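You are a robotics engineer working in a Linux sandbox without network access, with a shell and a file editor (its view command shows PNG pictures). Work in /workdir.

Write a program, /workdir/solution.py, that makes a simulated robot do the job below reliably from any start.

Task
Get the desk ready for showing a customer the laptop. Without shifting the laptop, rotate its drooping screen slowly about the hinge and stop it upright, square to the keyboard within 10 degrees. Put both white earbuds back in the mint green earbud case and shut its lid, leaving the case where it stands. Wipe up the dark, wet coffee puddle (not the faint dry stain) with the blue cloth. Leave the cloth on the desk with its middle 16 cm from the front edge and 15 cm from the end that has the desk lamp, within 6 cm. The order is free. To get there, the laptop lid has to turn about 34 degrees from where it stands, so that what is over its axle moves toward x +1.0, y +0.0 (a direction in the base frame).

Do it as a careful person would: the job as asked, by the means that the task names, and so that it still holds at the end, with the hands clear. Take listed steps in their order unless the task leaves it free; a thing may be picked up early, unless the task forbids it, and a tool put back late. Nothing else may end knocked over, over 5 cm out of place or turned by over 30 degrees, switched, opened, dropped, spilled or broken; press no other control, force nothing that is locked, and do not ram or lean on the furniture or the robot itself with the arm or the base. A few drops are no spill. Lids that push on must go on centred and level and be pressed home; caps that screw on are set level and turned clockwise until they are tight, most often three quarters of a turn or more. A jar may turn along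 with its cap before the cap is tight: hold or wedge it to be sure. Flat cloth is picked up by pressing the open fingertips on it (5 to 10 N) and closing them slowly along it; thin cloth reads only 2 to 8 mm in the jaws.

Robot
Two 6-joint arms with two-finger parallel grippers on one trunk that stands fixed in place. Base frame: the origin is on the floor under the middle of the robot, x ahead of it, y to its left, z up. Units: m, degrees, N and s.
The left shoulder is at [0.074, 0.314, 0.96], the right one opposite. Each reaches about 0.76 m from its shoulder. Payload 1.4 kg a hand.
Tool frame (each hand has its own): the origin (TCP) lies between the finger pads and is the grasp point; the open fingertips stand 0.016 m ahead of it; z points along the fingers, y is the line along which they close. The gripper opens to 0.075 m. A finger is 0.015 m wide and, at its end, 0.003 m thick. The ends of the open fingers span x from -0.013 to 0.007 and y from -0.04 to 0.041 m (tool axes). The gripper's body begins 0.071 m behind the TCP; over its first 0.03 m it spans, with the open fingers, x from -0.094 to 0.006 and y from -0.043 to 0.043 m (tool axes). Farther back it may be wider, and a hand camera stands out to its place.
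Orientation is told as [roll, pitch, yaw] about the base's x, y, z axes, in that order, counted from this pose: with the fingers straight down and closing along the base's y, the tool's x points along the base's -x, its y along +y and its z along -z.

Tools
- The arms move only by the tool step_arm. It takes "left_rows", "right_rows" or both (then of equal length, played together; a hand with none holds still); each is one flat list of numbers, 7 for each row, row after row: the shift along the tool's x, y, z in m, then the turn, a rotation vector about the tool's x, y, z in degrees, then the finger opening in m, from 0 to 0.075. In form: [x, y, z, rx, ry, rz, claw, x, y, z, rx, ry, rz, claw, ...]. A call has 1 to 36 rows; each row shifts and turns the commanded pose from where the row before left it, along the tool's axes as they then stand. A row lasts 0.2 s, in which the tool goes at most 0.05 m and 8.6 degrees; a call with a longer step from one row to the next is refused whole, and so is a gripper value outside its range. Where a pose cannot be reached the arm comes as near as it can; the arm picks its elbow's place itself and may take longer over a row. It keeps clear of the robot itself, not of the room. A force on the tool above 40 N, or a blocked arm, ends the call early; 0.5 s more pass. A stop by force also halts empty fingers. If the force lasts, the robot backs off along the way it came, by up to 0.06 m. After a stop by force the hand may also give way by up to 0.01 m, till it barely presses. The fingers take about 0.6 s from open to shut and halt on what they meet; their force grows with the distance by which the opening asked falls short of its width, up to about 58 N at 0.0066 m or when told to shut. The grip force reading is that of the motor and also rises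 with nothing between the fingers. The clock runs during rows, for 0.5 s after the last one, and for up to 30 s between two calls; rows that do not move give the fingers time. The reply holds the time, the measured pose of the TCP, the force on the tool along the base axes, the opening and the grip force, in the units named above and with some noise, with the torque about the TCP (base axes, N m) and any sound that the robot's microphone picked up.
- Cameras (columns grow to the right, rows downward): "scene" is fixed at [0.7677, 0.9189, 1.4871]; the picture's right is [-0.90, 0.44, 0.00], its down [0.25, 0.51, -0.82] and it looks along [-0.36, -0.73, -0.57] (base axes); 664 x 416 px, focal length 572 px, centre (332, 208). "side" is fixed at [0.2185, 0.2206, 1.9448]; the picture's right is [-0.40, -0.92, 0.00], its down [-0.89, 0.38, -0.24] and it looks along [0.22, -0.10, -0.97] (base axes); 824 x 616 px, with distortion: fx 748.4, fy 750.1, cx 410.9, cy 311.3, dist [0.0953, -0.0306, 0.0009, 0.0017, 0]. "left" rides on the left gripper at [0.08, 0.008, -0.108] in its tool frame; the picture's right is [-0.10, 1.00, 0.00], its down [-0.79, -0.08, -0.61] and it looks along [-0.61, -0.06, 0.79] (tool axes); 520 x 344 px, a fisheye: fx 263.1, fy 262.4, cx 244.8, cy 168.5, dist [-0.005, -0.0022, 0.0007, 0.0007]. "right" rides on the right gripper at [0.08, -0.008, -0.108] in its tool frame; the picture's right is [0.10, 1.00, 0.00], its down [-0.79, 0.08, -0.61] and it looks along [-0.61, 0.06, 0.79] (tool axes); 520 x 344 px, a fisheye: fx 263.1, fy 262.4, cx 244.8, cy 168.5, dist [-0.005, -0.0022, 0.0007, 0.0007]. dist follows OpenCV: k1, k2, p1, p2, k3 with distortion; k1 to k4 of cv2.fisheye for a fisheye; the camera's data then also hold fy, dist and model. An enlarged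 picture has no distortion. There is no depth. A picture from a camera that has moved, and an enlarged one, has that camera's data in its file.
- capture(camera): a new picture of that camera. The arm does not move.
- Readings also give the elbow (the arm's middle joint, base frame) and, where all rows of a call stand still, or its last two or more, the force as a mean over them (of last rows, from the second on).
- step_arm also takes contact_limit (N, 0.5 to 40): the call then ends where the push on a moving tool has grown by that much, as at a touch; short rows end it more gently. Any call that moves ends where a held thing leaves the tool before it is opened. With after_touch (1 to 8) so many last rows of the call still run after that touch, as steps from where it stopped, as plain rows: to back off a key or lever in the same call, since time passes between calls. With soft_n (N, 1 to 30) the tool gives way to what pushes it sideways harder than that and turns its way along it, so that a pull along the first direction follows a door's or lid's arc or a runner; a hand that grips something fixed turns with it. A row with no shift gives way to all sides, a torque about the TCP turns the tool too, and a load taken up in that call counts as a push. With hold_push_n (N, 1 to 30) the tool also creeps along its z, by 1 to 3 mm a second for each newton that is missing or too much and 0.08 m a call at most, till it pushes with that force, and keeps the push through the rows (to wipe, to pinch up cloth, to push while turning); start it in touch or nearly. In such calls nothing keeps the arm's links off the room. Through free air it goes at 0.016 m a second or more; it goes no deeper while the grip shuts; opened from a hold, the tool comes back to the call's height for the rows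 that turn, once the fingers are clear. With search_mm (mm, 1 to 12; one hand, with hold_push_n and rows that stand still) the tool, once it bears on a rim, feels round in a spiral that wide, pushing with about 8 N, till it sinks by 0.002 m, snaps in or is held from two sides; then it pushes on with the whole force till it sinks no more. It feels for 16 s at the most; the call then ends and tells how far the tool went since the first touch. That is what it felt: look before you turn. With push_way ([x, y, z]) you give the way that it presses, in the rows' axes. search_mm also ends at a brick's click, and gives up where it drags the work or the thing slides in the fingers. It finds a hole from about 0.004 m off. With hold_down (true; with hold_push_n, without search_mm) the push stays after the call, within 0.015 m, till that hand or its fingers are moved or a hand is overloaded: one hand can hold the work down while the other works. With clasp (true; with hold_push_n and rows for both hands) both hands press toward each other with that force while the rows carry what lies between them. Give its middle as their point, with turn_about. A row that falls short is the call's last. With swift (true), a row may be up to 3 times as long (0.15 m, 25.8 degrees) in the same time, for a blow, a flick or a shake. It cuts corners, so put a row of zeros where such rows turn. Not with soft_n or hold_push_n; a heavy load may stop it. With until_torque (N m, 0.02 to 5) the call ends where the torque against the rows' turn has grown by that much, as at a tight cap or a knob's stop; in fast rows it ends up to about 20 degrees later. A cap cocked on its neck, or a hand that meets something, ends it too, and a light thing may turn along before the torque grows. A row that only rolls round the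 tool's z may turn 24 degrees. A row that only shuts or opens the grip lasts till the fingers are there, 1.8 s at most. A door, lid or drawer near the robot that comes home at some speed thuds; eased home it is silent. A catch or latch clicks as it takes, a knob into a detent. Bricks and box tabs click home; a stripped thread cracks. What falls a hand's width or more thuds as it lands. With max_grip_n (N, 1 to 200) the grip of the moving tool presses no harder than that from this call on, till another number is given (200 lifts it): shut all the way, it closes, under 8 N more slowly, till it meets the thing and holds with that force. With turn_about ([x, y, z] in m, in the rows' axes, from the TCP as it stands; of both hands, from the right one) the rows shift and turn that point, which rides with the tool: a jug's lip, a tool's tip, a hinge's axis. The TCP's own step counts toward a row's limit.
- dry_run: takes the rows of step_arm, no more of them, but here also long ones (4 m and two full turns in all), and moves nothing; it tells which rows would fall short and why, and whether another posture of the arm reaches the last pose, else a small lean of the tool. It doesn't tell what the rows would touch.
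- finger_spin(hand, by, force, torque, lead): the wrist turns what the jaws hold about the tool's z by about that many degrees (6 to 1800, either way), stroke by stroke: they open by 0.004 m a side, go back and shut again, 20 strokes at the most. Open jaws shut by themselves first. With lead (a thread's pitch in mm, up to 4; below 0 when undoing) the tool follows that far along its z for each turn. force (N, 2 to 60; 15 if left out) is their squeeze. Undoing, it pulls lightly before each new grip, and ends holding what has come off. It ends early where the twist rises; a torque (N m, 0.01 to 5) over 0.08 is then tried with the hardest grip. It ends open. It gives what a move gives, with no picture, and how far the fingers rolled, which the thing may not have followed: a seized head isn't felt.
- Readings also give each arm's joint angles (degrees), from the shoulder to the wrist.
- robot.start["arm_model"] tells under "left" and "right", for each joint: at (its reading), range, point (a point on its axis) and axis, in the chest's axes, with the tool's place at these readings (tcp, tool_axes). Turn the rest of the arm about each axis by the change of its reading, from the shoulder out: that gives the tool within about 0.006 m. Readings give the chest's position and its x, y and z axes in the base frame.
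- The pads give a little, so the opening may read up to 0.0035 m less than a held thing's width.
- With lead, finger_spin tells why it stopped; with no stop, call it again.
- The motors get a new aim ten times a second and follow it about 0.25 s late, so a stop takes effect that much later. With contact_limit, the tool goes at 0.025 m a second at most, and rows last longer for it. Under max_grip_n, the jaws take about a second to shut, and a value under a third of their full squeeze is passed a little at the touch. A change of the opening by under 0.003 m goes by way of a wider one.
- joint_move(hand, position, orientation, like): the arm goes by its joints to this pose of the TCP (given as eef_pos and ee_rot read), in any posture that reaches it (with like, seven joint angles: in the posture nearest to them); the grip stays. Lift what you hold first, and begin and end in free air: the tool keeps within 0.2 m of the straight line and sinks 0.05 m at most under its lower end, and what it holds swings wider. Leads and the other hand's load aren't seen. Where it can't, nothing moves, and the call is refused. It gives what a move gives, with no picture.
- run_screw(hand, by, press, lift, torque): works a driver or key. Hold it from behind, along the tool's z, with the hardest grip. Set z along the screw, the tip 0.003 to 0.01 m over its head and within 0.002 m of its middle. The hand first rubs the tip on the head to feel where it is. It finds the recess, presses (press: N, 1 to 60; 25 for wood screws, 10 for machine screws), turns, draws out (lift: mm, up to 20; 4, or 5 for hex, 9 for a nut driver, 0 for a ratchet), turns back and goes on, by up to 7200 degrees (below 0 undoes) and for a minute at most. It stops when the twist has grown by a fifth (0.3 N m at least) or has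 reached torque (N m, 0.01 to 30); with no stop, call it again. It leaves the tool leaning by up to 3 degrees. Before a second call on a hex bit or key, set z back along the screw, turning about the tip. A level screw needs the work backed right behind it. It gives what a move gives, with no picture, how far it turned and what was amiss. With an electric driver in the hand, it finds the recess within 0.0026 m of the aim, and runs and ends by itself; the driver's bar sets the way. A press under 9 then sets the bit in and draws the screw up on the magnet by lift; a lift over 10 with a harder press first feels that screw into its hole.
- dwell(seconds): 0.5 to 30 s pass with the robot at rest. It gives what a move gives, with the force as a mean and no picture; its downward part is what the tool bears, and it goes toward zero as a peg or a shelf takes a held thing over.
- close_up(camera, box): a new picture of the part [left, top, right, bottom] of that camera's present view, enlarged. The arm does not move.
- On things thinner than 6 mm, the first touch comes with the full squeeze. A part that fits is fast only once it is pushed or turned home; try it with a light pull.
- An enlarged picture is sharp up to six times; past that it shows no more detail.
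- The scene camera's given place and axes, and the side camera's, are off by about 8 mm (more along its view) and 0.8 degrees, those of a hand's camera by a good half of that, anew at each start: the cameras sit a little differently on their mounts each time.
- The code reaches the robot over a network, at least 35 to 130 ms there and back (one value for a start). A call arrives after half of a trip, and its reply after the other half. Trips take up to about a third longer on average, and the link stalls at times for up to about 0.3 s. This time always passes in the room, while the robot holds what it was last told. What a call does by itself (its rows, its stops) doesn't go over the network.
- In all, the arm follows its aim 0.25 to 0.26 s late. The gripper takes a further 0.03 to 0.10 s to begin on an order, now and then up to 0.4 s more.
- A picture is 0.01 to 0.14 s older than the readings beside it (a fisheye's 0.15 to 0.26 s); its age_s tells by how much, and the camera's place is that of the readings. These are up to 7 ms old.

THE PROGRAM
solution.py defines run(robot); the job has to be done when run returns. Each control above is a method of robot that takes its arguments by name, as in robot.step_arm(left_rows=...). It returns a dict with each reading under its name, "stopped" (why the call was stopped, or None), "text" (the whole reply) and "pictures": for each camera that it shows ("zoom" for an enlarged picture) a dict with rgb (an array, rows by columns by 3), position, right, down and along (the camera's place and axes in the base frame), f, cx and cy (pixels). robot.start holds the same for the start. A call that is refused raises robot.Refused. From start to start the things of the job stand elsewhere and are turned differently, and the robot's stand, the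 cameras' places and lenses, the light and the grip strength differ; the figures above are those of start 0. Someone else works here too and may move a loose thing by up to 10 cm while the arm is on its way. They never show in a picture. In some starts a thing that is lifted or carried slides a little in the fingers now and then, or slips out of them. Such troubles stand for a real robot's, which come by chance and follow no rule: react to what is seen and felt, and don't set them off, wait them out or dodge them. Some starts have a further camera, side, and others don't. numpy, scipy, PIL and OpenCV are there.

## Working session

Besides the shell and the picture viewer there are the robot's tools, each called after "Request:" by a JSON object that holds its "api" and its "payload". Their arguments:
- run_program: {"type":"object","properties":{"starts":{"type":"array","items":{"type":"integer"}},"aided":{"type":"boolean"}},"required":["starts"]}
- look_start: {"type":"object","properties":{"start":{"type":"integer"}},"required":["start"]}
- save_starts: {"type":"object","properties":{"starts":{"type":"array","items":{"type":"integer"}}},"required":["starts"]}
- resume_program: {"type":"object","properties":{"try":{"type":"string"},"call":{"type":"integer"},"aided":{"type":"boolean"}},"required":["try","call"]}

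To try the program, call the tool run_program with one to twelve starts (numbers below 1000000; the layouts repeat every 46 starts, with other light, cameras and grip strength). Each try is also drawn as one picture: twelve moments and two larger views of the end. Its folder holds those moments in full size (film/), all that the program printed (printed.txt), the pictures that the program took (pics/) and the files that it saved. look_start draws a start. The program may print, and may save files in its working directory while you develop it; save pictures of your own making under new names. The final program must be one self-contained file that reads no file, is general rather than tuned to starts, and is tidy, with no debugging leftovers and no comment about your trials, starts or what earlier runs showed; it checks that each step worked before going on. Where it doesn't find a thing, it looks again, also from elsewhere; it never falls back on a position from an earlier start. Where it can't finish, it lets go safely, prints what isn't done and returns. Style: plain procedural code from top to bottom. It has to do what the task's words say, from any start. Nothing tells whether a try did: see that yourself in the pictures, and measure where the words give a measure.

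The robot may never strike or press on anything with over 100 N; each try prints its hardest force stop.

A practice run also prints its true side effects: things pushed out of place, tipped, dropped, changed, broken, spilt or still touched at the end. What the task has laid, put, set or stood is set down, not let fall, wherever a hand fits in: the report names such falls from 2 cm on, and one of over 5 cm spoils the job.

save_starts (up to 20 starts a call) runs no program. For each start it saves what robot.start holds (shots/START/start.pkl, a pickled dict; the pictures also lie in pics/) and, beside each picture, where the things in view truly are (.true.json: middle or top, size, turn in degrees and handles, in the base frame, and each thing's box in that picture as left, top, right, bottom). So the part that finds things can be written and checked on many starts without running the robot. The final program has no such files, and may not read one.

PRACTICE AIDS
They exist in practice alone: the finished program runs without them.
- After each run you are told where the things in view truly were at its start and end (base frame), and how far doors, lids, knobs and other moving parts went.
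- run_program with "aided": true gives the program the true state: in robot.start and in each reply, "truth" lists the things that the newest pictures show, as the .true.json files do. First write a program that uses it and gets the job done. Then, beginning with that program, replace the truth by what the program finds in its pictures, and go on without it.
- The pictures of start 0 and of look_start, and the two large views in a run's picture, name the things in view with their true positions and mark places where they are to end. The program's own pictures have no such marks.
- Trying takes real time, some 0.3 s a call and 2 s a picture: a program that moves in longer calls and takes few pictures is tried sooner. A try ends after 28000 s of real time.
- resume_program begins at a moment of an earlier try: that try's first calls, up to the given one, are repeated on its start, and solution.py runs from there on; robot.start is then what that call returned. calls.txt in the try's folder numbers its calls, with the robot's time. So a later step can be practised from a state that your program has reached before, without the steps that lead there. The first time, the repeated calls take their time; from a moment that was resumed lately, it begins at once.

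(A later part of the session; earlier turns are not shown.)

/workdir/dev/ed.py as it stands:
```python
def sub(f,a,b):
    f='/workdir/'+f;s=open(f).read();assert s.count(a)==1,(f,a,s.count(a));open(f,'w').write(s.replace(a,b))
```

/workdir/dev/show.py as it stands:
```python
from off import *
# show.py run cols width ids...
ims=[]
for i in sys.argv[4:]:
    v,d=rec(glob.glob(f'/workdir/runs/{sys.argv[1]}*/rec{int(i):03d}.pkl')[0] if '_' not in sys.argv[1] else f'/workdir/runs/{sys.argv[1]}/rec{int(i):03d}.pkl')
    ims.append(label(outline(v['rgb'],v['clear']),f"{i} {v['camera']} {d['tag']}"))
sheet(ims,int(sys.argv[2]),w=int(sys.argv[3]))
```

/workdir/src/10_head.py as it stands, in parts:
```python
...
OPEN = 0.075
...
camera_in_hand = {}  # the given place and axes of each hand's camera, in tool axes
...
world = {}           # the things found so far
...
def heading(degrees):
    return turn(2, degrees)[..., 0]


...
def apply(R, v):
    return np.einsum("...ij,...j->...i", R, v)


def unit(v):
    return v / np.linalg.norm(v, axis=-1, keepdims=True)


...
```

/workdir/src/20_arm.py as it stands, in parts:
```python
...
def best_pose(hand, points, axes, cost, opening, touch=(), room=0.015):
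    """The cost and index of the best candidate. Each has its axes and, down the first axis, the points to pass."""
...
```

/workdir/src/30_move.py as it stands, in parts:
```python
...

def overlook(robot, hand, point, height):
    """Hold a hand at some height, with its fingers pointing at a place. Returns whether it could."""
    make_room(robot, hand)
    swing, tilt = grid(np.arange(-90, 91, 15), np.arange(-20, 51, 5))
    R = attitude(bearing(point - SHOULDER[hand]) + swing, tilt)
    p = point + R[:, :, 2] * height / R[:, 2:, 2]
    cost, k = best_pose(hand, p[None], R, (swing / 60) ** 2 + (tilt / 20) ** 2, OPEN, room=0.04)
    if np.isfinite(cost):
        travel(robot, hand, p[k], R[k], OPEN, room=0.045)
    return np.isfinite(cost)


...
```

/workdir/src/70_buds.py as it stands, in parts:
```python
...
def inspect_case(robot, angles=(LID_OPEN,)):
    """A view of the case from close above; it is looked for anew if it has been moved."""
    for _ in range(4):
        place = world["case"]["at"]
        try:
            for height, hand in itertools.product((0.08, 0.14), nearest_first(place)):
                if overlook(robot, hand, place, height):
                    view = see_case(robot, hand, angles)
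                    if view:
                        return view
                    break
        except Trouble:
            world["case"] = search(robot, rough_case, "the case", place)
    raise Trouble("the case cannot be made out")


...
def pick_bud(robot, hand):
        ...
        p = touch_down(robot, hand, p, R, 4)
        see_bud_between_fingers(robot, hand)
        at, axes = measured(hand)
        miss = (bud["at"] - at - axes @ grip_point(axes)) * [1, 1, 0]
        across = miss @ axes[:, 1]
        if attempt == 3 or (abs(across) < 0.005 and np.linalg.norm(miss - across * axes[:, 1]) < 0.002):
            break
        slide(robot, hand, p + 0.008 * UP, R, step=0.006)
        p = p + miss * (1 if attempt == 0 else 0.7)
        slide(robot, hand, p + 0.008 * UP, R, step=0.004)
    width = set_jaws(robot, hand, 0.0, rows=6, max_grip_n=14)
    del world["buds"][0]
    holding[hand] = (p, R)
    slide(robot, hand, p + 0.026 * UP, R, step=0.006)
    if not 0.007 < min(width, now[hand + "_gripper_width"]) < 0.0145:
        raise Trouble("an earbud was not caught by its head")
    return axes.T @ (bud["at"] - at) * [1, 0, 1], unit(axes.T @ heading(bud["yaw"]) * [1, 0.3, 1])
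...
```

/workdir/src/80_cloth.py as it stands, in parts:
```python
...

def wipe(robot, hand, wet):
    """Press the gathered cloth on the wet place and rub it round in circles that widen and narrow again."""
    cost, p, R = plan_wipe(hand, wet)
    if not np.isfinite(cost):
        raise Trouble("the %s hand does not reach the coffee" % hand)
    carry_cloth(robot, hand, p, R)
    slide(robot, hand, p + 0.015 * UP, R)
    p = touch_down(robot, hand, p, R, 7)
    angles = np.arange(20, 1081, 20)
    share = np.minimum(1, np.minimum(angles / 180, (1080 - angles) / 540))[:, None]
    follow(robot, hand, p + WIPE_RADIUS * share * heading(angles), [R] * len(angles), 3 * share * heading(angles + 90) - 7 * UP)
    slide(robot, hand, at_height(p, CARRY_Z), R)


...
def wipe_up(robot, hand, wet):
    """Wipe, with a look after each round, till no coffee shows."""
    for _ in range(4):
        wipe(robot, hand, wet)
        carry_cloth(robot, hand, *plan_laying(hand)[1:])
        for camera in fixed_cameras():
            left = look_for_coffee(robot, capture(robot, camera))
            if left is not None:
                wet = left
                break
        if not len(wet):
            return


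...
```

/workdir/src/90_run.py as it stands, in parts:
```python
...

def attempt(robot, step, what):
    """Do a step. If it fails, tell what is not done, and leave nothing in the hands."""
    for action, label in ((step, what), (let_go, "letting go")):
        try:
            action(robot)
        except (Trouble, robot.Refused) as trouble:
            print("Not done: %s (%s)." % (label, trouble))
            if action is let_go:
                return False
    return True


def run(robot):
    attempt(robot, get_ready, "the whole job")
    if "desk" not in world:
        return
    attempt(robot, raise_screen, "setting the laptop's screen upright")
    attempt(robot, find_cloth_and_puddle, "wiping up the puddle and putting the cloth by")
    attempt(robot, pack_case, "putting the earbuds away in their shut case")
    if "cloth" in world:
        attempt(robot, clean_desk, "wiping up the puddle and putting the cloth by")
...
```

Request:
{"api": "run_program", "payload": {"starts": [5,58,91,67,80,86]}}

```text
start 5: the program ran to its end; ended at 208 s after 112 calls; force stops 0; side effects: none; picture: runs/023_start5/film.png
truly, at the start (base frame, m): laptop lid middle [0.555, 0.35, 0.844], turned to 55.9 degrees (shut 0.0, open 115.0); white earbud middle [0.452, -0.133, 0.755], turned -31.0 degrees; mint earbud case top [0.515, -0.215, 0.752], turned 123.0 degrees; white earbud middle [0.615, 0.022, 0.755], turned -98.0 degrees; mint earbud case lid middle [0.477, -0.239, 0.785], turned to 110.5 degrees (shut 0.0, open 125.0); folded blue wiping cloth middle [0.74, -0.085, 0.753], its own corners [[0.653, -0.021, 0.751], [0.653, -0.028, 0.753], [0.657, -0.026, 0.754], [0.661, -0.023, 0.756]], 27% lying open; desk front corner top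 [0.5, -0.15, 0.75], turned -90.0 degrees; mint earbud case middle [0.518, -0.213, 0.757], turned 123.0 degrees; laptop control key middle [0.502, 0.462, 0.765], slid to -0.0 (shut 0.0, open 0.001); laptop fn key middle [0.502, 0.445, 0.765], slid to -0.0 (shut 0.0, open 0.001); laptop sys key middle [0.502, 0.428, 0.765], slid to -0.0 (shut 0.0, open 0.001); laptop shift key middle [0.519, 0.454, 0.765], slid to -0.0 (shut 0.0, open 0.001); laptop alt key middle [0.502, 0.412, 0.765], slid to -0.0 (shut 0.0, open 0.001); earbud case ring middle [0.554, -0.195, 0.752], turned to -0.0 degrees (shut 0.0, open 100.0); laptop z key middle [0.519, 0.428, 0.765], slid to -0.0 (shut 0.0, open 0.001); laptop caps key middle [0.537, 0.458, 0.765], slid to -0.0 (shut 0.0, open 0.001)
truly, at the end (base frame, m): laptop lid middle [0.555, 0.35, 0.844], turned to 55.9 degrees (shut 0.0, open 115.0); white earbud middle [0.52, -0.216, 0.758], turned -176.0 degrees; mint earbud case top [0.517, -0.212, 0.752], turned 123.0 degrees; white earbud middle [0.508, -0.217, 0.758], turned 22.0 degrees; mint earbud case lid middle [0.518, -0.212, 0.773], turned to -0.0 degrees (shut 0.0, open 125.0); folded blue wiping cloth middle [0.74, -0.085, 0.753], its own corners [[0.653, -0.021, 0.751], [0.653, -0.028, 0.753], [0.657, -0.026, 0.754], [0.661, -0.023, 0.756]], 27% lying open; desk front corner top [0.5, -0.15, 0.75], turned -90.0 degrees; laptop control key middle [0.502, 0.462, 0.765], slid to -0.0 (shut 0.0, open 0.001); laptop fn key middle [0.502, 0.445, 0.765], slid to -0.0 (shut 0.0, open 0.001)
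truly, parts that move: laptop lid turns from 0 (shut) to 115 (open) degrees: 55.9 at the start, 55.9 to 55.9 on the way, 55.9 at the end; mint earbud case lid turns from 0 (shut) to 125 (open) degrees: 110.5 at the start, -0 to 110.6 on the way, -0 at the end; laptop control key slides from 0 (shut) to 1 (open) mm: -0 at the start, -0 to -0 on the way, -0 at the end; laptop fn key slides from 0 (shut) to 1 (open) mm: -0 at the start, -0 to -0 on the way, -0 at the end; laptop sys key slides from 0 (shut) to 1 (open) mm: -0 at the start, -0 to -0 on the way, -0 at the end; laptop shift key slides from 0 (shut) to 1 (open) mm: -0 at the start, -0 to -0 on the way, -0 at the end; laptop alt key slides from 0 (shut) to 1 (open) mm: -0 at the start, -0 to -0 on the way, -0 at the end; earbud case ring turns from 0 (shut) to 100 (open) degrees: -0 at the start, -0 to 0.6 on the way, -0 at the end

start 58: the program ran to its end; ended at 197 s after 106 calls; force stops 0; side effects: none; picture: runs/023_start58/film.png
truly, at the start (base frame, m): laptop lid middle [0.505, 0.4, 0.844], turned to 55.9 degrees (shut 0.0, open 115.0); white earbud middle [0.375, -0.037, 0.755], turned -131.0 degrees; mint earbud case top [0.462, -0.127, 0.752], turned 77.0 degrees; white earbud middle [0.574, 0.053, 0.755], turned -106.0 degrees; mint earbud case lid middle [0.418, -0.117, 0.785], turned to 110.5 degrees (shut 0.0, open 125.0); folded blue wiping cloth middle [0.69, -0.035, 0.753], its own corners [[0.603, 0.029, 0.751], [0.603, 0.022, 0.753], [0.607, 0.024, 0.754], [0.611, 0.027, 0.756]], 27% lying open; desk front corner top [0.45, -0.1, 0.75], turned -90.0 degrees; laptop control key middle [0.452, 0.512, 0.765], slid to -0.0 (shut 0.0, open 0.001); laptop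 fn key middle [0.452, 0.495, 0.765], slid to -0.0 (shut 0.0, open 0.001); laptop shift key middle [0.469, 0.504, 0.765], slid to -0.0 (shut 0.0, open 0.001); laptop caps key middle [0.487, 0.508, 0.765], slid to -0.0 (shut 0.0, open 0.001); laptop a key middle [0.487, 0.486, 0.765], slid to -0.0 (shut 0.0, open 0.001); mint earbud case middle [0.466, -0.128, 0.757], turned 77.0 degrees; earbud case ring middle [0.504, -0.14, 0.752], turned to -0.0 degrees (shut 0.0, open 100.0); laptop space key middle [0.452, 0.412, 0.765], slid to -0.0 (shut 0.0, open 0.001); laptop tab key middle [0.504, 0.511, 0.765], slid to -0.0 (shut 0.0, open 0.001)
truly, at the end (base frame, m): laptop lid middle [0.505, 0.4, 0.844], turned to 55.9 degrees (shut 0.0, open 115.0); white earbud middle [0.461, -0.139, 0.758], turned -147.0 degrees; mint earbud case top [0.467, -0.134, 0.752], turned 75.0 degrees; white earbud middle [0.477, -0.133, 0.758], turned 15.0 degrees; mint earbud case lid middle [0.468, -0.134, 0.773], turned to -0.0 degrees (shut 0.0, open 125.0); folded blue wiping cloth middle [0.69, -0.035, 0.753], its own corners [[0.603, 0.029, 0.751], [0.603, 0.022, 0.753], [0.607, 0.024, 0.754], [0.611, 0.027, 0.756]], 27% lying open; desk front corner top [0.45, -0.1, 0.75], turned -90.0 degrees; laptop control key middle [0.452, 0.512, 0.765], slid to -0.0 (shut 0.0, open 0.001); laptop fn key middle [0.452, 0.495, 0.765], slid to -0.0 (shut 0.0, open 0.001); laptop sys key middle [0.452, 0.478, 0.765], slid to -0.0 (shut 0.0, open 0.001); laptop alt key middle [0.452, 0.462, 0.765], slid to -0.0 (shut 0.0, open 0.001); laptop shift key middle [0.469, 0.504, 0.765], slid to -0.0 (shut 0.0, open 0.001); laptop z key middle [0.469, 0.478, 0.765], slid to -0.0 (shut 0.0, open 0.001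); laptop x key middle [0.469, 0.462, 0.765], slid to -0.0 (shut 0.0, open 0.001); laptop space key middle [0.452, 0.412, 0.765], slid to -0.0 (shut 0.0, open 0.001); laptop c key middle [0.469, 0.446, 0.765], slid to -0.0 (shut 0.0, open 0.001)
truly, parts that move: laptop lid turns from 0 (shut) to 115 (open) degrees: 55.9 at the start, 55.9 to 55.9 on the way, 55.9 at the end; mint earbud case lid turns from 0 (shut) to 125 (open) degrees: 110.5 at the start, -0 to 110.9 on the way, -0 at the end; laptop control key slides from 0 (shut) to 1 (open) mm: -0 at the start, -0 to -0 on the way, -0 at the end; laptop fn key slides from 0 (shut) to 1 (open) mm: -0 at the start, -0 to -0 on the way, -0 at the end; laptop shift key slides from 0 (shut) to 1 (open) mm: -0 at the start, -0 to -0 on the way, -0 at the end; laptop caps key slides from 0 (shut) to 1 (open) mm: -0 at the start, -0 to -0 on the way, -0 at the end; laptop a key slides from 0 (shut) to 1 (open) mm: -0 at the start, -0 to -0 on the way, -0 at the end; earbud case ring turns from 0 (shut) to 100 (open) degrees: -0 at the start, -0 to 2.2 on the way, -0 at the end

start 91: the program ran to its end; ended at 219 s after 104 calls; force stops 0; side effects: none; picture: runs/023_start91/film.png
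truly, at the start (base frame, m): laptop lid middle [0.555, 0.4, 0.844], turned to 55.9 degrees (shut 0.0, open 115.0); white earbud middle [0.494, 0.056, 0.755], turned 93.0 degrees; mint earbud case top [0.516, -0.079, 0.752], turned -107.0 degrees; white earbud middle [0.586, 0.077, 0.755], turned 158.0 degrees; mint earbud case lid middle [0.559, -0.092, 0.785], turned to 110.5 degrees (shut 0.0, open 125.0); folded blue wiping cloth middle [0.74, -0.035, 0.753], its own corners [[0.653, 0.029, 0.751], [0.653, 0.022, 0.753], [0.657, 0.024, 0.754], [0.661, 0.027, 0.756]], 27% lying open; desk front corner top [0.5, -0.1, 0.75], turned -90.0 degrees; laptop control key middle [0.502, 0.512, 0.765], slid to -0.0 (shut 0.0, open 0.001); laptop fn key middle [0.502, 0.495, 0.765], slid to -0.0 (shut 0.0, open 0.001); laptop sys key middle [0.502, 0.478, 0.765], slid to -0.0 (shut 0.0, open 0.001); laptop alt key middle [0.502, 0.462, 0.765], slid to -0.0 (shut 0.0, open 0.001); laptop shift key middle [0.519, 0.504, 0.765], slid to -0.0 (shut 0.0, open 0.001); laptop z key middle [0.519, 0.478, 0.765], slid to -0.0 (shut 0.0, open 0.001); laptop x key middle [0.519, 0.462, 0.765], slid to -0.0 (shut 0.0, open 0.001); laptop caps key middle [0.537, 0.508, 0.765], slid to -0.0 (shut 0.0, open 0.001); laptop c key middle [0.519, 0.446, 0.765], slid to -0.0 (shut 0.0, open 0.001)
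truly, at the end (base frame, m): laptop lid middle [0.555, 0.4, 0.844], turned to 55.9 degrees (shut 0.0, open 115.0); white earbud middle [0.511, -0.09, 0.758], turned 102.0 degrees; mint earbud case top [0.51, -0.081, 0.752], turned -103.0 degrees; white earbud middle [0.513, -0.069, 0.758], turned 92.0 degrees; mint earbud case lid middle [0.509, -0.081, 0.773], turned to -0.0 degrees (shut 0.0, open 125.0); folded blue wiping cloth middle [0.74, -0.035, 0.753], its own corners [[0.653, 0.029, 0.751], [0.653, 0.022, 0.753], [0.657, 0.024, 0.754], [0.661, 0.027, 0.756]], 27% lying open; desk front corner top [0.5, -0.1, 0.75], turned -90.0 degrees; laptop control key middle [0.502, 0.512, 0.765], slid to -0.0 (shut 0.0, open 0.001); laptop fn key middle [0.502, 0.495, 0.765], slid to -0.0 (shut 0.0, open 0.001); laptop sys key middle [0.502, 0.478, 0.765], slid to -0.0 (shut 0.0, open 0.001)
truly, parts that move: laptop lid turns from 0 (shut) to 115 (open) degrees: 55.9 at the start, 55.9 to 55.9 on the way, 55.9 at the end; mint earbud case lid turns from 0 (shut) to 125 (open) degrees: 110.5 at the start, -0 to 110.6 on the way, -0 at the end; laptop control key slides from 0 (shut) to 1 (open) mm: -0 at the start, -0 to -0 on the way, -0 at the end; laptop fn key slides from 0 (shut) to 1 (open) mm: -0 at the start, -0 to -0 on the way, -0 at the end; laptop sys key slides from 0 (shut) to 1 (open) mm: -0 at the start, -0 to -0 on the way, -0 at the end; laptop alt key slides from 0 (shut) to 1 (open) mm: -0 at the start, -0 to -0 on the way, -0 at the end; laptop shift key slides from 0 (shut) to 1 (open) mm: -0 at the start, -0 to -0 on the way, -0 at the end; laptop z key slides from 0 (shut) to 1 (open) mm: -0 at the start, -0 to -0 on the way, -0 at the end

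start 67: the program ran to its end; ended at 276 s after 133 calls; force stops 0; side effects: none; picture: runs/023_start67/film.png
truly, at the start (base frame, m): laptop lid middle [0.505, 0.45, 0.844], turned to 55.9 degrees (shut 0.0, open 115.0); white earbud middle [0.476, 0.1, 0.755], turned 90.0 degrees; mint earbud case top [0.542, 0.045, 0.752], turned 51.0 degrees; white earbud middle [0.562, 0.17, 0.755], turned 68.0 degrees; mint earbud case lid middle [0.507, 0.073, 0.785], turned to 110.5 degrees (shut 0.0, open 125.0); folded blue wiping cloth middle [0.69, 0.015, 0.753], its own corners [[0.603, 0.079, 0.751], [0.603, 0.072, 0.753], [0.607, 0.074, 0.754], [0.611, 0.077, 0.756]], 27% lying open; desk front corner top [0.45, -0.05, 0.75], turned -90.0 degrees; laptop control key middle [0.452, 0.562, 0.765], slid to -0.0 (shut 0.0, open 0.001); laptop fn key middle [0.452, 0.545, 0.765], slid to -0.0 (shut 0.0, open 0.001); laptop sys key middle [0.452, 0.528, 0.765], slid to -0.0 (shut 0.0, open 0.001); laptop alt key middle [0.452, 0.512, 0.765], slid to -0.0 (shut 0.0, open 0.001); laptop shift key middle [0.469, 0.554, 0.765], slid to -0.0 (shut 0.0, open 0.001); laptop z key middle [0.469, 0.528, 0.765], slid to -0.0 (shut 0.0, open 0.001); laptop x key middle [0.469, 0.512, 0.765], slid to -0.0 (shut 0.0, open 0.001); laptop caps key middle [0.487, 0.558, 0.765], slid to -0.0 (shut 0.0, open 0.001); laptop c key middle [0.469, 0.496, 0.765], slid to -0.0 (shut 0.0, open 0.001)
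truly, at the end (base frame, m): laptop lid middle [0.505, 0.45, 0.844], turned to 55.9 degrees (shut 0.0, open 115.0); white earbud middle [0.544, 0.047, 0.758], turned 58.0 degrees; mint earbud case top [0.539, 0.044, 0.752], turned 50.0 degrees; white earbud middle [0.533, 0.038, 0.758], turned 71.0 degrees; mint earbud case lid middle [0.54, 0.043, 0.773], turned to -0.0 degrees (shut 0.0, open 125.0); folded blue wiping cloth middle [0.69, 0.015, 0.753], its own corners [[0.603, 0.079, 0.751], [0.603, 0.072, 0.753], [0.607, 0.074, 0.754], [0.611, 0.077, 0.756]], 27% lying open; desk front corner top [0.45, -0.05, 0.75], turned -90.0 degrees; laptop control key middle [0.452, 0.562, 0.765], slid to -0.0 (shut 0.0, open 0.001); laptop fn key middle [0.452, 0.545, 0.765], slid to -0.0 (shut 0.0, open 0.001); laptop sys key middle [0.452, 0.528, 0.765], slid to -0.0 (shut 0.0, open 0.001); laptop alt key middle [0.452, 0.512, 0.765], slid to -0.0 (shut 0.0, open 0.001); laptop space key middle [0.452, 0.462, 0.765], slid to -0.0 (shut 0.0, open 0.001); laptop shift key middle [0.469, 0.554, 0.765], slid to -0.0 (shut 0.0, open 0.001); laptop z key middle [0.469, 0.528, 0.765], slid to -0.0 (shut 0.0, open 0.001); laptop x key middle [0.469, 0.512, 0.765], slid to -0.0 (shut 0.0, open 0.001); laptop c key middle [0.469, 0.496, 0.765], slid to -0.0 (shut 0.0, open 0.001)
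truly, parts that move: laptop lid turns from 0 (shut) to 115 (open) degrees: 55.9 at the start, 55.9 to 55.9 on the way, 55.9 at the end; mint earbud case lid turns from 0 (shut) to 125 (open) degrees: 110.5 at the start, -0 to 110.6 on the way, -0 at the end; laptop control key slides from 0 (shut) to 1 (open) mm: -0 at the start, -0 to -0 on the way, -0 at the end; laptop fn key slides from 0 (shut) to 1 (open) mm: -0 at the start, -0 to -0 on the way, -0 at the end; laptop sys key slides from 0 (shut) to 1 (open) mm: -0 at the start, -0 to -0 on the way, -0 at the end; laptop alt key slides from 0 (shut) to 1 (open) mm: -0 at the start, -0 to -0 on the way, -0 at the end; laptop shift key slides from 0 (shut) to 1 (open) mm: -0 at the start, -0 to -0 on the way, -0 at the end; laptop z key slides from 0 (shut) to 1 (open) mm: -0 at the start, -0 to -0 on the way, -0 at the end

start 80: the program ran to its end; ended at 224 s after 113 calls; force stops 0; side effects: none; picture: runs/023_start80/film.png
truly, at the start (base frame, m): laptop lid middle [0.555, 0.4, 0.844], turned to 55.9 degrees (shut 0.0, open 115.0); white earbud middle [0.493, 0.065, 0.755], turned -139.0 degrees; mint earbud case top [0.536, -0.133, 0.752], turned -121.0 degrees; white earbud middle [0.622, 0.111, 0.755], turned 49.0 degrees; mint earbud case lid middle [0.574, -0.156, 0.785], turned to 110.5 degrees (shut 0.0, open 125.0); folded blue wiping cloth middle [0.74, -0.035, 0.753], its own corners [[0.653, 0.029, 0.751], [0.653, 0.022, 0.753], [0.657, 0.024, 0.754], [0.661, 0.027, 0.756]], 27% lying open; desk front corner top [0.5, -0.1, 0.75], turned -90.0 degrees; laptop control key middle [0.502, 0.512, 0.765], slid to -0.0 (shut 0.0, open 0.001); laptop fn key middle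 [0.502, 0.495, 0.765], slid to -0.0 (shut 0.0, open 0.001); laptop sys key middle [0.502, 0.478, 0.765], slid to -0.0 (shut 0.0, open 0.001); laptop alt key middle [0.502, 0.462, 0.765], slid to -0.0 (shut 0.0, open 0.001); laptop shift key middle [0.519, 0.504, 0.765], slid to -0.0 (shut 0.0, open 0.001); laptop z key middle [0.519, 0.478, 0.765], slid to -0.0 (shut 0.0, open 0.001); mint earbud case middle [0.533, -0.131, 0.757], turned -121.0 degrees; earbud case ring middle [0.501, -0.108, 0.752], turned to -0.0 degrees (shut 0.0, open 100.0); laptop x key middle [0.519, 0.462, 0.765], slid to -0.0 (shut 0.0, open 0.001)
truly, at the end (base frame, m): laptop lid middle [0.555, 0.4, 0.844], turned to 55.9 degrees (shut 0.0, open 115.0); white earbud middle [0.54, -0.128, 0.758], turned 66.0 degrees; mint earbud case top [0.532, -0.131, 0.752], turned -120.0 degrees; white earbud middle [0.525, -0.139, 0.758], turned 57.0 degrees; mint earbud case lid middle [0.531, -0.131, 0.773], turned to -0.0 degrees (shut 0.0, open 125.0); folded blue wiping cloth middle [0.74, -0.035, 0.753], its own corners [[0.653, 0.029, 0.751], [0.653, 0.022, 0.753], [0.657, 0.024, 0.754], [0.661, 0.027, 0.756]], 27% lying open; desk front corner top [0.5, -0.1, 0.75], turned -90.0 degrees
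truly, parts that move: laptop lid turns from 0 (shut) to 115 (open) degrees: 55.9 at the start, 55.9 to 55.9 on the way, 55.9 at the end; mint earbud case lid turns from 0 (shut) to 125 (open) degrees: 110.5 at the start, -0 to 110.6 on the way, -0 at the end; laptop control key slides from 0 (shut) to 1 (open) mm: -0 at the start, -0 to -0 on the way, -0 at the end; laptop fn key slides from 0 (shut) to 1 (open) mm: -0 at the start, -0 to -0 on the way, -0 at the end; laptop sys key slides from 0 (shut) to 1 (open) mm: -0 at the start, -0 to -0 on the way, -0 at the end; laptop alt key slides from 0 (shut) to 1 (open) mm: -0 at the start, -0 to -0 on the way, -0 at the end; laptop shift key slides from 0 (shut) to 1 (open) mm: -0 at the start, -0 to -0 on the way, -0 at the end; laptop z key slides from 0 (shut) to 1 (open) mm: -0 at the start, -0 to -0 on the way, -0 at the end

start 86: the program ran to its end; ended at 243 s after 111 calls; force stops 0; side effects: none; picture: runs/023_start86/film.png
truly, at the start (base frame, m): laptop lid middle [0.505, 0.4, 0.844], turned to 55.9 degrees (shut 0.0, open 115.0); white earbud middle [0.449, 0.04, 0.755], turned 66.0 degrees; mint earbud case top [0.38, 0.024, 0.752], turned 88.0 degrees; white earbud middle [0.52, 0.138, 0.755], turned -148.0 degrees; mint earbud case lid middle [0.335, 0.025, 0.785], turned to 110.5 degrees (shut 0.0, open 125.0); folded blue wiping cloth middle [0.69, -0.035, 0.753], its own corners [[0.603, 0.029, 0.751], [0.603, 0.022, 0.753], [0.607, 0.024, 0.754], [0.611, 0.027, 0.756]], 27% lying open; desk front corner top [0.45, -0.1, 0.75], turned -90.0 degrees; laptop control key middle [0.452, 0.512, 0.765], slid to -0.0 (shut 0.0, open 0.001); laptop fn key middle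 [0.452, 0.495, 0.765], slid to -0.0 (shut 0.0, open 0.001); laptop sys key middle [0.452, 0.478, 0.765], slid to -0.0 (shut 0.0, open 0.001); laptop shift key middle [0.469, 0.504, 0.765], slid to -0.0 (shut 0.0, open 0.001); laptop alt key middle [0.452, 0.462, 0.765], slid to -0.0 (shut 0.0, open 0.001); laptop z key middle [0.469, 0.478, 0.765], slid to -0.0 (shut 0.0, open 0.001); laptop caps key middle [0.487, 0.508, 0.765], slid to -0.0 (shut 0.0, open 0.001); laptop x key middle [0.469, 0.462, 0.765], slid to -0.0 (shut 0.0, open 0.001); laptop a key middle [0.487, 0.486, 0.765], slid to -0.0 (shut 0.0, open 0.001)
truly, at the end (base frame, m): laptop lid middle [0.505, 0.4, 0.844], turned to 55.9 degrees (shut 0.0, open 115.0); white earbud middle [0.379, 0.025, 0.758], turned -62.0 degrees; mint earbud case top [0.385, 0.024, 0.752], turned 85.0 degrees; white earbud middle [0.387, 0.016, 0.758], turned 126.0 degrees; mint earbud case lid middle [0.387, 0.024, 0.773], turned to -0.0 degrees (shut 0.0, open 125.0); folded blue wiping cloth middle [0.69, -0.035, 0.753], its own corners [[0.603, 0.029, 0.751], [0.603, 0.022, 0.753], [0.607, 0.024, 0.754], [0.611, 0.027, 0.756]], 27% lying open; desk front corner top [0.45, -0.1, 0.75], turned -90.0 degrees; laptop control key middle [0.452, 0.512, 0.765], slid to -0.0 (shut 0.0, open 0.001); laptop fn key middle [0.452, 0.495, 0.765], slid to -0.0 (shut 0.0, open 0.001); laptop sys key middle [0.452, 0.478, 0.765], slid to -0.0 (shut 0.0, open 0.001); laptop alt key middle [0.452, 0.462, 0.765], slid to -0.0 (shut 0.0, open 0.001); laptop shift key middle [0.469, 0.504, 0.765], slid to -0.0 (shut 0.0, open 0.001); laptop z key middle [0.469, 0.478, 0.765], slid to -0.0 (shut 0.0, open 0.001); laptop space key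 middle [0.452, 0.412, 0.765], slid to -0.0 (shut 0.0, open 0.001); laptop x key middle [0.469, 0.462, 0.765], slid to -0.0 (shut 0.0, open 0.001); laptop c key middle [0.469, 0.446, 0.765], slid to -0.0 (shut 0.0, open 0.001)
truly, parts that move: laptop lid turns from 0 (shut) to 115 (open) degrees: 55.9 at the start, 55.9 to 55.9 on the way, 55.9 at the end; mint earbud case lid turns from 0 (shut) to 125 (open) degrees: 110.5 at the start, -0 to 113.1 on the way, -0 at the end; laptop control key slides from 0 (shut) to 1 (open) mm: -0 at the start, -0 to -0 on the way, -0 at the end; laptop fn key slides from 0 (shut) to 1 (open) mm: -0 at the start, -0 to -0 on the way, -0 at the end; laptop sys key slides from 0 (shut) to 1 (open) mm: -0 at the start, -0 to -0 on the way, -0 at the end; laptop shift key slides from 0 (shut) to 1 (open) mm: -0 at the start, -0 to -0 on the way, -0 at the end; laptop alt key slides from 0 (shut) to 1 (open) mm: -0 at the start, -0 to -0 on the way, -0 at the end; laptop z key slides from 0 (shut) to 1 (open) mm: -0 at the start, -0 to -0 on the way, -0 at the end
```

```bash
cd /workdir && for s in 5 58 91 67 80 86; do echo == $s; grep -E "TROUBLE|pick_bud (left|right)|look_into|between|heard" runs/023_start$s/log.txt | cut -c1-150 | sed 's/see_bud_between_fingers/sbf/'; done
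```

```text
== 5
28 #9 look_into_case []
51 #13 sbf [ 455.8 -134.8  752.9] miss [-8.3 -4.9  0.9]
56 #14 sbf [ 455.8 -133.1  752.8] miss [ 3.4  5.6 -1.4]
60 #15 sbf [ 455.8 -133.4  752.6] miss [ 1.1  1.  -0.5]
66 #15 pick_bud right az 62 tilt 12 lean -0 head [ 2.1  0.  10.7] stem [ 0.98 -0.   -0.2 ] w 0.0114
94 #18 look_into_case [([2.4, 10.9], -115, 1.02)]
122 #22 sbf [624.5  15.5 745.3] miss [-3.4  2.4  6.9]
126 #23 sbf [628.7  15.9 745.3] miss [-0.9 -2.   4.3]
131 #24 sbf [630.2  16.7 745.1] miss [-1.2 -0.4  5.5]
135 #25 sbf [631.2  17.  745. ] miss [-0.   2.6  4.8]
140 #25 pick_bud right az -6 tilt 42 lean 4 head [ 1.   0.  17.9] stem [ 0.76  0.02 -0.65] w 0.0111
168 #27 look_into_case [([8.7, -8.4], 79, 0.99), ([2.6, 10.4], -117, 0.98)]
193 #28 heard: click
== 58
28 #9 look_into_case []
54 #13 sbf [381.3 -40.6 757.3] miss [ 2.6 -6.3 -1.2]
58 #14 sbf [381.4 -40.7 757. ] miss [-1.5  5.4 -0.4]
62 #15 sbf [381.3 -40.5 757.2] miss [-1.1  1.8 -0.4]
68 #15 pick_bud right az 140 tilt 12 lean -0 head [-0.1  0.  10.9] stem [-0.98  0.    0.21] w 0.0114
95 #17 look_into_case [([-1.4, 10.7], -41, 1.02)]
122 #21 sbf [579.   54.9 757.5] miss [-5.3  3.1  4.7]
127 #22 sbf [582.   52.9 756.9] miss [-0.3 -2.5  1.9]
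132 #22 pick_bud right az -1 tilt 42 lean -0 head [ 0.7 -0.  14.5] stem [ 0.75  0.08 -0.66] w 0.0108
163 #25 look_into_case [([-5.9, -10.2], 119, 1.03), ([-1.5, 11.0], -43, 1.02)]
183 #26 heard: click
== 91
30 #9 look_into_case []
71 #13 sbf [581.2  68.7 757. ] miss [-1.8 -6.6  2.6]
76 #14 sbf [581.4  68.7 756.9] miss [0.7 5.1 0.2]
82 #14 pick_bud left az 51 tilt 18 lean -11 head [ 1.7  0.  13.2] stem [-0.96  0.1   0.25] w 0.011
121 #16 look_into_case [([-4.2, 4.8], 18, 1.01)]
150 #20 sbf [484.9  59.1 758.1] miss [-4.6  2.5  1. ]
154 #21 sbf [485.   59.4 757.8] miss [ 1.2 -3.4 -0.9]
161 #21 pick_bud right az -0 tilt 24 lean 0 head [ 2.2 -0.  11. ] stem [-0.92 -0.01  0.4 ] w 0.011
181 #24 look_into_case [([-6.4, 10.9], 15, 1.03), ([-2.4, -10.5], 25, 1.0)]
204 #25 heard: click
== 67
34 #9 look_into_case []
66 #13 sbf [554.2 172.5 755.8] miss [-6.5  3.8  0.2]
71 #14 sbf [555.3 174.1 755.9] miss [ 4.2 -1.5 -1.4]
75 #15 sbf [555.  173.1 755.9] miss [ 0.  -1.  -0.6]
81 #15 pick_bud left az -22 tilt 12 lean -0 head [ 1.  -0.  10.6] stem [-0.98 -0.    0.2 ] w 0.0112
98 #17 look_into_case []
131 #21 sbf [467.1  99.1 756.3] miss [-6.9  0.6  4.8]
135 #22 sbf [469.2  98.  755.6] miss [ 2.3  2.1 -0.7]
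140 #23 sbf [470.1  98.9 755.3] miss [-0.4  0.2  1.4]
145 #23 pick_bud left az -11 tilt 36 lean -5 head [ 0.6  0.  14.3] stem [-0.82  0.07  0.56] w 0.0109
167 #25 look_into_case [([4.2, -4.7], -171, 0.81)]
236 #35 TROUBLE in  search : a further earbud is not to be seen
256 #36 heard: click
== 80
29 #9 look_into_case []
58 #13 sbf [616.7 109.6 762.6] miss [-7.9  0.5  2.4]
63 #14 sbf [616.8 109.  762.3] miss [ 4.8 -3.4 -3.6]
68 #15 sbf [616.5 108.6 762.1] miss [ 0.4 -0.9 -1.2]
74 #15 pick_bud left az -40 tilt 30 lean 0 head [ 1.4 -0.  10.9] stem [-0.87 -0.    0.49] w 0.0112
119 #19 look_into_case [([-8.8, -9.1], -4, 1.03)]
147 #23 sbf [495.7  59.1 757.8] miss [ 3.7 -4.   2.1]
151 #24 sbf [496.   58.9 758.1] miss [0.9 1.2 1.5]
157 #24 pick_bud right az 130 tilt 12 lean -12 head [ 1.9  0.  14.1] stem [-0.98  0.01  0.2 ] w 0.0112
184 #27 look_into_case [([-8.6, -9.3], -3, 1.03), ([-1.3, 6.3], 7, 1.01)]
208 #28 heard: click
== 86
29 #9 look_into_case []
60 #13 sbf [526.2 121.7 757.6] miss [-7.3  1.   0.5]
64 #14 sbf [526.8 122.2 757.1] miss [ 4.5 -0.3 -0.9]
68 #15 sbf [527.6 123.3 757.2] miss [ 1.5  1.7 -0. ]
74 #15 pick_bud left az -47 tilt 12 lean 6 head [ 2.5  0.  11.9] stem [ 0.98  0.08 -0.18] w 0.011
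114 #18 look_into_case [([2.4, 11.7], -135, 1.02)]
142 #22 sbf [436.5  30.  759.5] miss [-4.5 -0.5  0.1]
146 #23 sbf [437.3  30.9 758.9] miss [-3.1  1.5 -0.1]
150 #24 sbf [437.7  31.6 758.9] miss [ 1.1  1.7 -1. ]
156 #24 pick_bud left az 15 tilt 12 lean 0 head [ 2.1  0.  10.3] stem [-0.94 -0.27  0.19] w 0.011
182 #27 look_into_case [([1.4, 13.2], -138, 1.02), ([-0.4, -4.5], 36, 1.02)]
213 #28 heard: click
```

```bash
cd /workdir && grep -E "see_case|drop_in" runs/023_start67/log.txt | cut -c1-140; python3 dev/show.py 023_start67 4 400 9 17 25 26 36 37 16 24
```

```text
34 #9 see_case True l at=542.0 41.8 766.3 ya=142 an=112 mi=0.262 sh=1 err [-4.3 -1.1 -9. ]
85 #16 see_case True l at=540.5 41.9 764.8 ya=143 an=113 mi=0.212 sh=0.758 err [-3.1 -0.1 -7.3]
89 #16 settle drop_in_case az -23 tilt 18 lean 6 [-0.7 -0.2 -0.7]
94 #16 settle drop_in_case az -23 tilt 18 lean 6 [-1.   0.3 -0.1]
97 #16 drop_in_case left az -23 tilt 18 lean 6 body [[6.7, 9.2], [-11.5, 3.9]]
98 #17 see_case True l at=541.2 41.5 767.5 ya=143 an=112 mi=0.209 sh=1 err [-0.8  0.8  1.3]
150 #24 see_case True l at=542.2 42.6 765.0 ya=143 an=113 mi=0.281 sh=0.761 err [-0.8  1.8 -1.7]
157 #24 settle drop_in_case az -37 tilt 18 lean -6 [-2.3  1.7 -3.4]
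162 #24 settle drop_in_case az -37 tilt 18 lean -6 [-0.3  0.6 -0.8]
165 #24 drop_in_case left az -37 tilt 18 lean -6 body [[9.0, -5.9], [-10.0, -6.1]]
167 #25 see_case True l at=540.9 39.3 766.7 ya=143 an=112 mi=0.224 sh=1 err [-1.  -1.7  1.1]
240 #36 see_case True l at=542.8 38.4 768.9 ya=143 an=113 mi=0.274 sh=0.978 err [-1.2 -0.9 -2. ]
264 #37 see_case True l at=538.6 38.8 770.7 ya=141 an=-0.465 mi=0.25 sh=1 err [-1.5 -0.3 -1.6]
```

View /workdir/view/a.png

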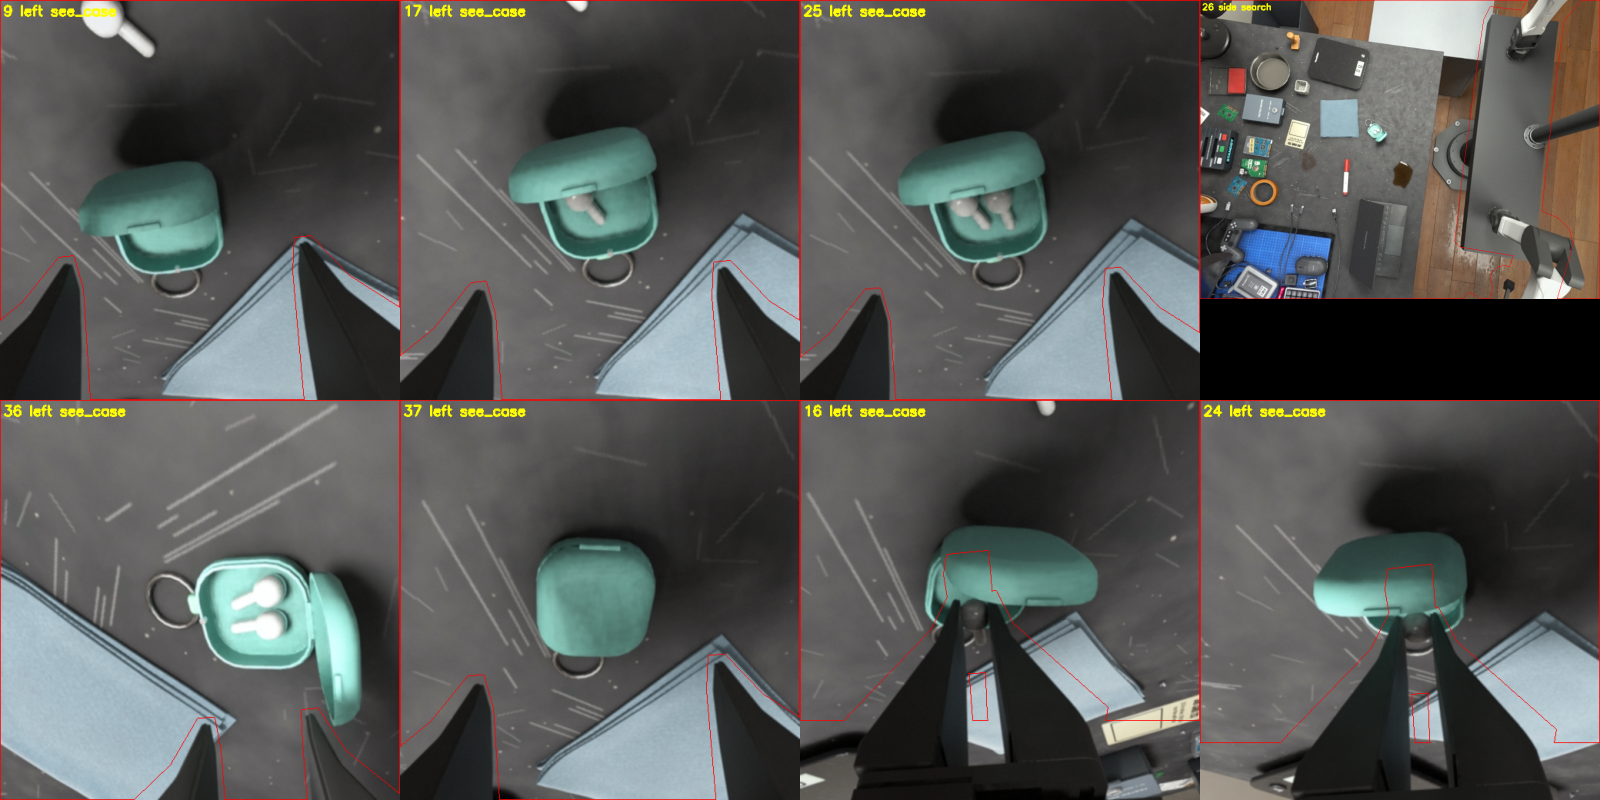

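```bash
cd /workdir && python3 - <<'EOF'
import sys;sys.path.insert(0,'dev')
from ed import sub
sub('src/30_move.py','''def overlook(robot, hand, point, height):
    """Hold a hand at some height, with its fingers pointing at a place. Returns whether it could."""''','''def overlook(robot, hand, point, height, blind_side=np.zeros(3)):
    """Hold a hand at some height with its fingers pointing at a place, and its camera off that place's blind side
    if possible. Returns whether it could."""''')
sub('src/30_move.py','''    cost, k = best_pose(hand, p[None], R, (swing / 60) ** 2 + (tilt / 20) ** 2, OPEN, room=0.04)''','''    behind = unit(p + apply(R, camera_in_hand[hand][0]) - point) @ blind_side
    cost = (swing / 60) ** 2 + (tilt / 20) ** 2 + (np.maximum(behind - 0.1, 0) / 0.08) ** 2
    cost, k = best_pose(hand, p[None], R, cost, OPEN, room=0.04)''')
sub('src/70_buds.py','''        place = world["case"]["at"]
        try:''','''        place, lid_side = world["case"]["at"], heading(world["case"]["yaw"]) * (world["case"]["angle"] > 45)
        try:''')
sub('src/70_buds.py','overlook(robot, hand, place, height):','overlook(robot, hand, place, height, lid_side):')
sub('src/70_buds.py','p = p + miss * (1 if attempt == 0 else 0.7)','p = p + 0.65 * miss')
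sub('src/80_cloth.py','''    """Wipe, with a look after each round, till no coffee shows."""
    for _ in range(4):
        wipe(robot, hand, wet)
''','''    """Wipe till no coffee shows, with a look after each round. The first goes over the place twice."""
    for turns in (5, 3, 3, 3):
        wipe(robot, hand, wet, turns)
''')
sub('src/80_cloth.py','def wipe(robot, hand, wet):','def wipe(robot, hand, wet, turns):')
sub('src/80_cloth.py','''    angles = np.arange(20, 1081, 20)
    share = np.minimum(1, np.minimum(angles / 180, (1080 - angles) / 540))[:, None]''','''    angles = np.arange(20, 360 * turns + 1, 20)
    share = np.minimum(1, np.minimum(angles / 180, (360 * turns - angles) / 540))[:, None]''')
sub('src/80_cloth.py',"with a look after each round. The first goes over the place twice.","with a look after each round.")
s=open('src/90_run.py').read()
a=s.index('def attempt(')
open('src/90_run.py','w').write(s[:a]+'''def attempt(robot, step, what):
    """Do a step and return whether it was finished; if not, tell what is not done."""
    try:
        step(robot)
        return True
    except (Trouble, robot.Refused) as trouble:
        print("Not done: %s (%s)." % (what, trouble))
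        return False


def run(robot):
    if not attempt(robot, get_ready, "the whole job"):
        return
    cleaning = "wiping up the puddle and putting the cloth by"
    for step, what in ((raise_screen, "setting the laptop's screen upright"), (find_cloth_and_puddle, cleaning),
                       (pack_case, "putting the earbuds away in their shut case"), (clean_desk, cleaning)):
        if not attempt(robot, step, what) and not attempt(robot, let_go, "letting go"):
            return
    attempt(robot, clear_hands, "taking the hands clear of the desk")
''')
EOF
for s in 020_start0 020_start9; do echo == $s; cat runs/$s/log.txt | cut -c1-170; done; cat dev/e_c.py
```

```text
== 020_start0
5 #4 at=[ 357.7 -363.3  750. ] yaw=-0.0148
14 #5 look_at_laptop at=[612.8 387.4 767. ] yaw=-2.16 angle=55.6
19 #6 find_puddle side [ 98.9 524.9] area 49
19 #7 find_cloth side [374.7 337. ] area 218
31 #9 come_over_cloth right [12. -6.  0.]
35 #9 touch_down drag_cloth right want [699.  -40.6 767.3] got [701.5 -39.5 771.3] az -68 tilt 0 lean 46 F [-0.1, -0.1, 5.7]
50 #11 find_cloth side [280.3 320.8] area 220
50 #13 look_for_coffee side [ 98.6 525.2] area 60.7
60 #14 come_over_cloth right [12.  6.  0.]
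66 #14 touch_down pinch_cloth right want [636.1 -42.8 770.2] got [632.9 -41.8 771.5] az 24 tilt 41 lean 1 F [-2.7, -2.7, 11.6]
78 #16 pinch_cloth right w 0.0048
89 #16 touch_down wipe right want [432.4 153.5 782.2] got [428.9 150.3 775.5] az 20 tilt 41 lean -1 F [-2.6, -2.6, 9.5]
110 #19 look_for_coffee side 0 area 0.0
119 #19 touch_down lay_cloth right want [ 497.  -217.3  784.8] got [ 496.4 -217.5  781.5] az 11 tilt 24 lean -0 F [-3.2, 0.3, 4.2]
129 #21 find_cloth side [115.5 171.2] area 99
129 #23 look_for_coffee side 0 area 0.0
136 #24 come_over_cloth right [ 6. -6.  0.]
142 #24 touch_down pinch_cloth right want [ 473.3 -199.7  772.8] got [ 465.2 -201.1  770. ] az 15 tilt 22 lean 1 F [-3.2, -2.2, 11.0]
154 #26 pinch_cloth right w 0.0082
165 #26 touch_down lay_cloth right want [ 497.  -217.3  784.8] got [ 491.4 -218.   770.8] az 11 tilt 23 lean 0 F [-0.6, 0.9, 7.4]
180 #28 find_cloth side [127.4 151.1] area 66
180 #30 look_for_coffee side 0 area 0.0
== 020_start9
5 #4 at=[ 320.1 -373.   750. ] yaw=-0.194
14 #5 look_at_laptop at=[555.1 402.2 767. ] yaw=0.898 angle=56.2
19 #6 find_puddle side [ 89.3 530.1] area 39
19 #7 find_cloth side [367.5 337.5] area 219
31 #9 come_over_cloth right [ 6. 12.  0.]
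35 #9 touch_down drag_cloth right want [657.4 -50.4 769.1] got [656.7 -50.2 770.8] az -67 tilt 0 lean 35 F [1.4, 0.7, 6.8]
48 #11 find_cloth side [318.3 327. ] area 219
48 #13 look_for_coffee side [ 89.3 526.7] area 55.0
59 #14 come_over_cloth right [18.  6.  0.]
64 #14 touch_down pinch_cloth right want [648.  -45.2 770.2] got [648.3 -46.1 773.5] az 24 tilt 42 lean -1 F [-2.9, -1.2, 10.9]
80 #16 pinch_cloth right w 0.0048
90 #16 touch_down wipe right want [397.3 135.6 784.1] got [394.8 131.1 781.7] az 52 tilt 29 lean 0 F [-1.4, -0.1, 10.2]
111 #19 look_for_coffee side [115.3 552.7] area 1.0
122 #19 touch_down wipe right want [422.4 160.5 783.2] got [417.1 158.7 780.1] az 52 tilt 35 lean 0 F [-1.9, -2.2, 10.4]
144 #22 look_for_coffee side 0 area 0.0
155 #22 touch_down lay_cloth right want [ 464.5 -237.1  784.8] got [ 460.5 -238.6  777.4] az 40 tilt 23 lean 1 F [-3.4, -0.7, 6.7]
166 #24 find_cloth False
166 #25 find_cloth False
173 #26 find_cloth False
175 #27 find_cloth False
188 #28 find_cloth False
190 #29 find_cloth False
203 #30 find_cloth False
205 #31 find_cloth False
215 #32 find_cloth False
219 #33 find_cloth False
219 #33 TROUBLE in  search : the cloth is not to be seen
def run(robot):
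    robot=instrument(robot)
    get_ready(robot);LOG(desc(world['desk']))
    world['laptop']=look_at_laptop(robot)
    find_cloth_and_puddle(robot)
    world['case']=search(robot,rough_case,'case')
    td=touch_down
    def td2(robot,h,p,R,n):
        r=td(robot,h,p,R,n);close_up(robot,'scene',p+0.02*UP,0.12);return r
    globals()['touch_down']=td2
    cc=check_cloth_held
    def cc2(h):
        if TAG[0]=='pinch_cloth': close_up(robot,'scene',aim[h][0]-0.06*UP,0.15)
        cc(h)
    globals()['check_cloth_held']=cc2
    try: clean_desk(robot)
    except Trouble as e: print(e)
    clear_hands(robot)
```

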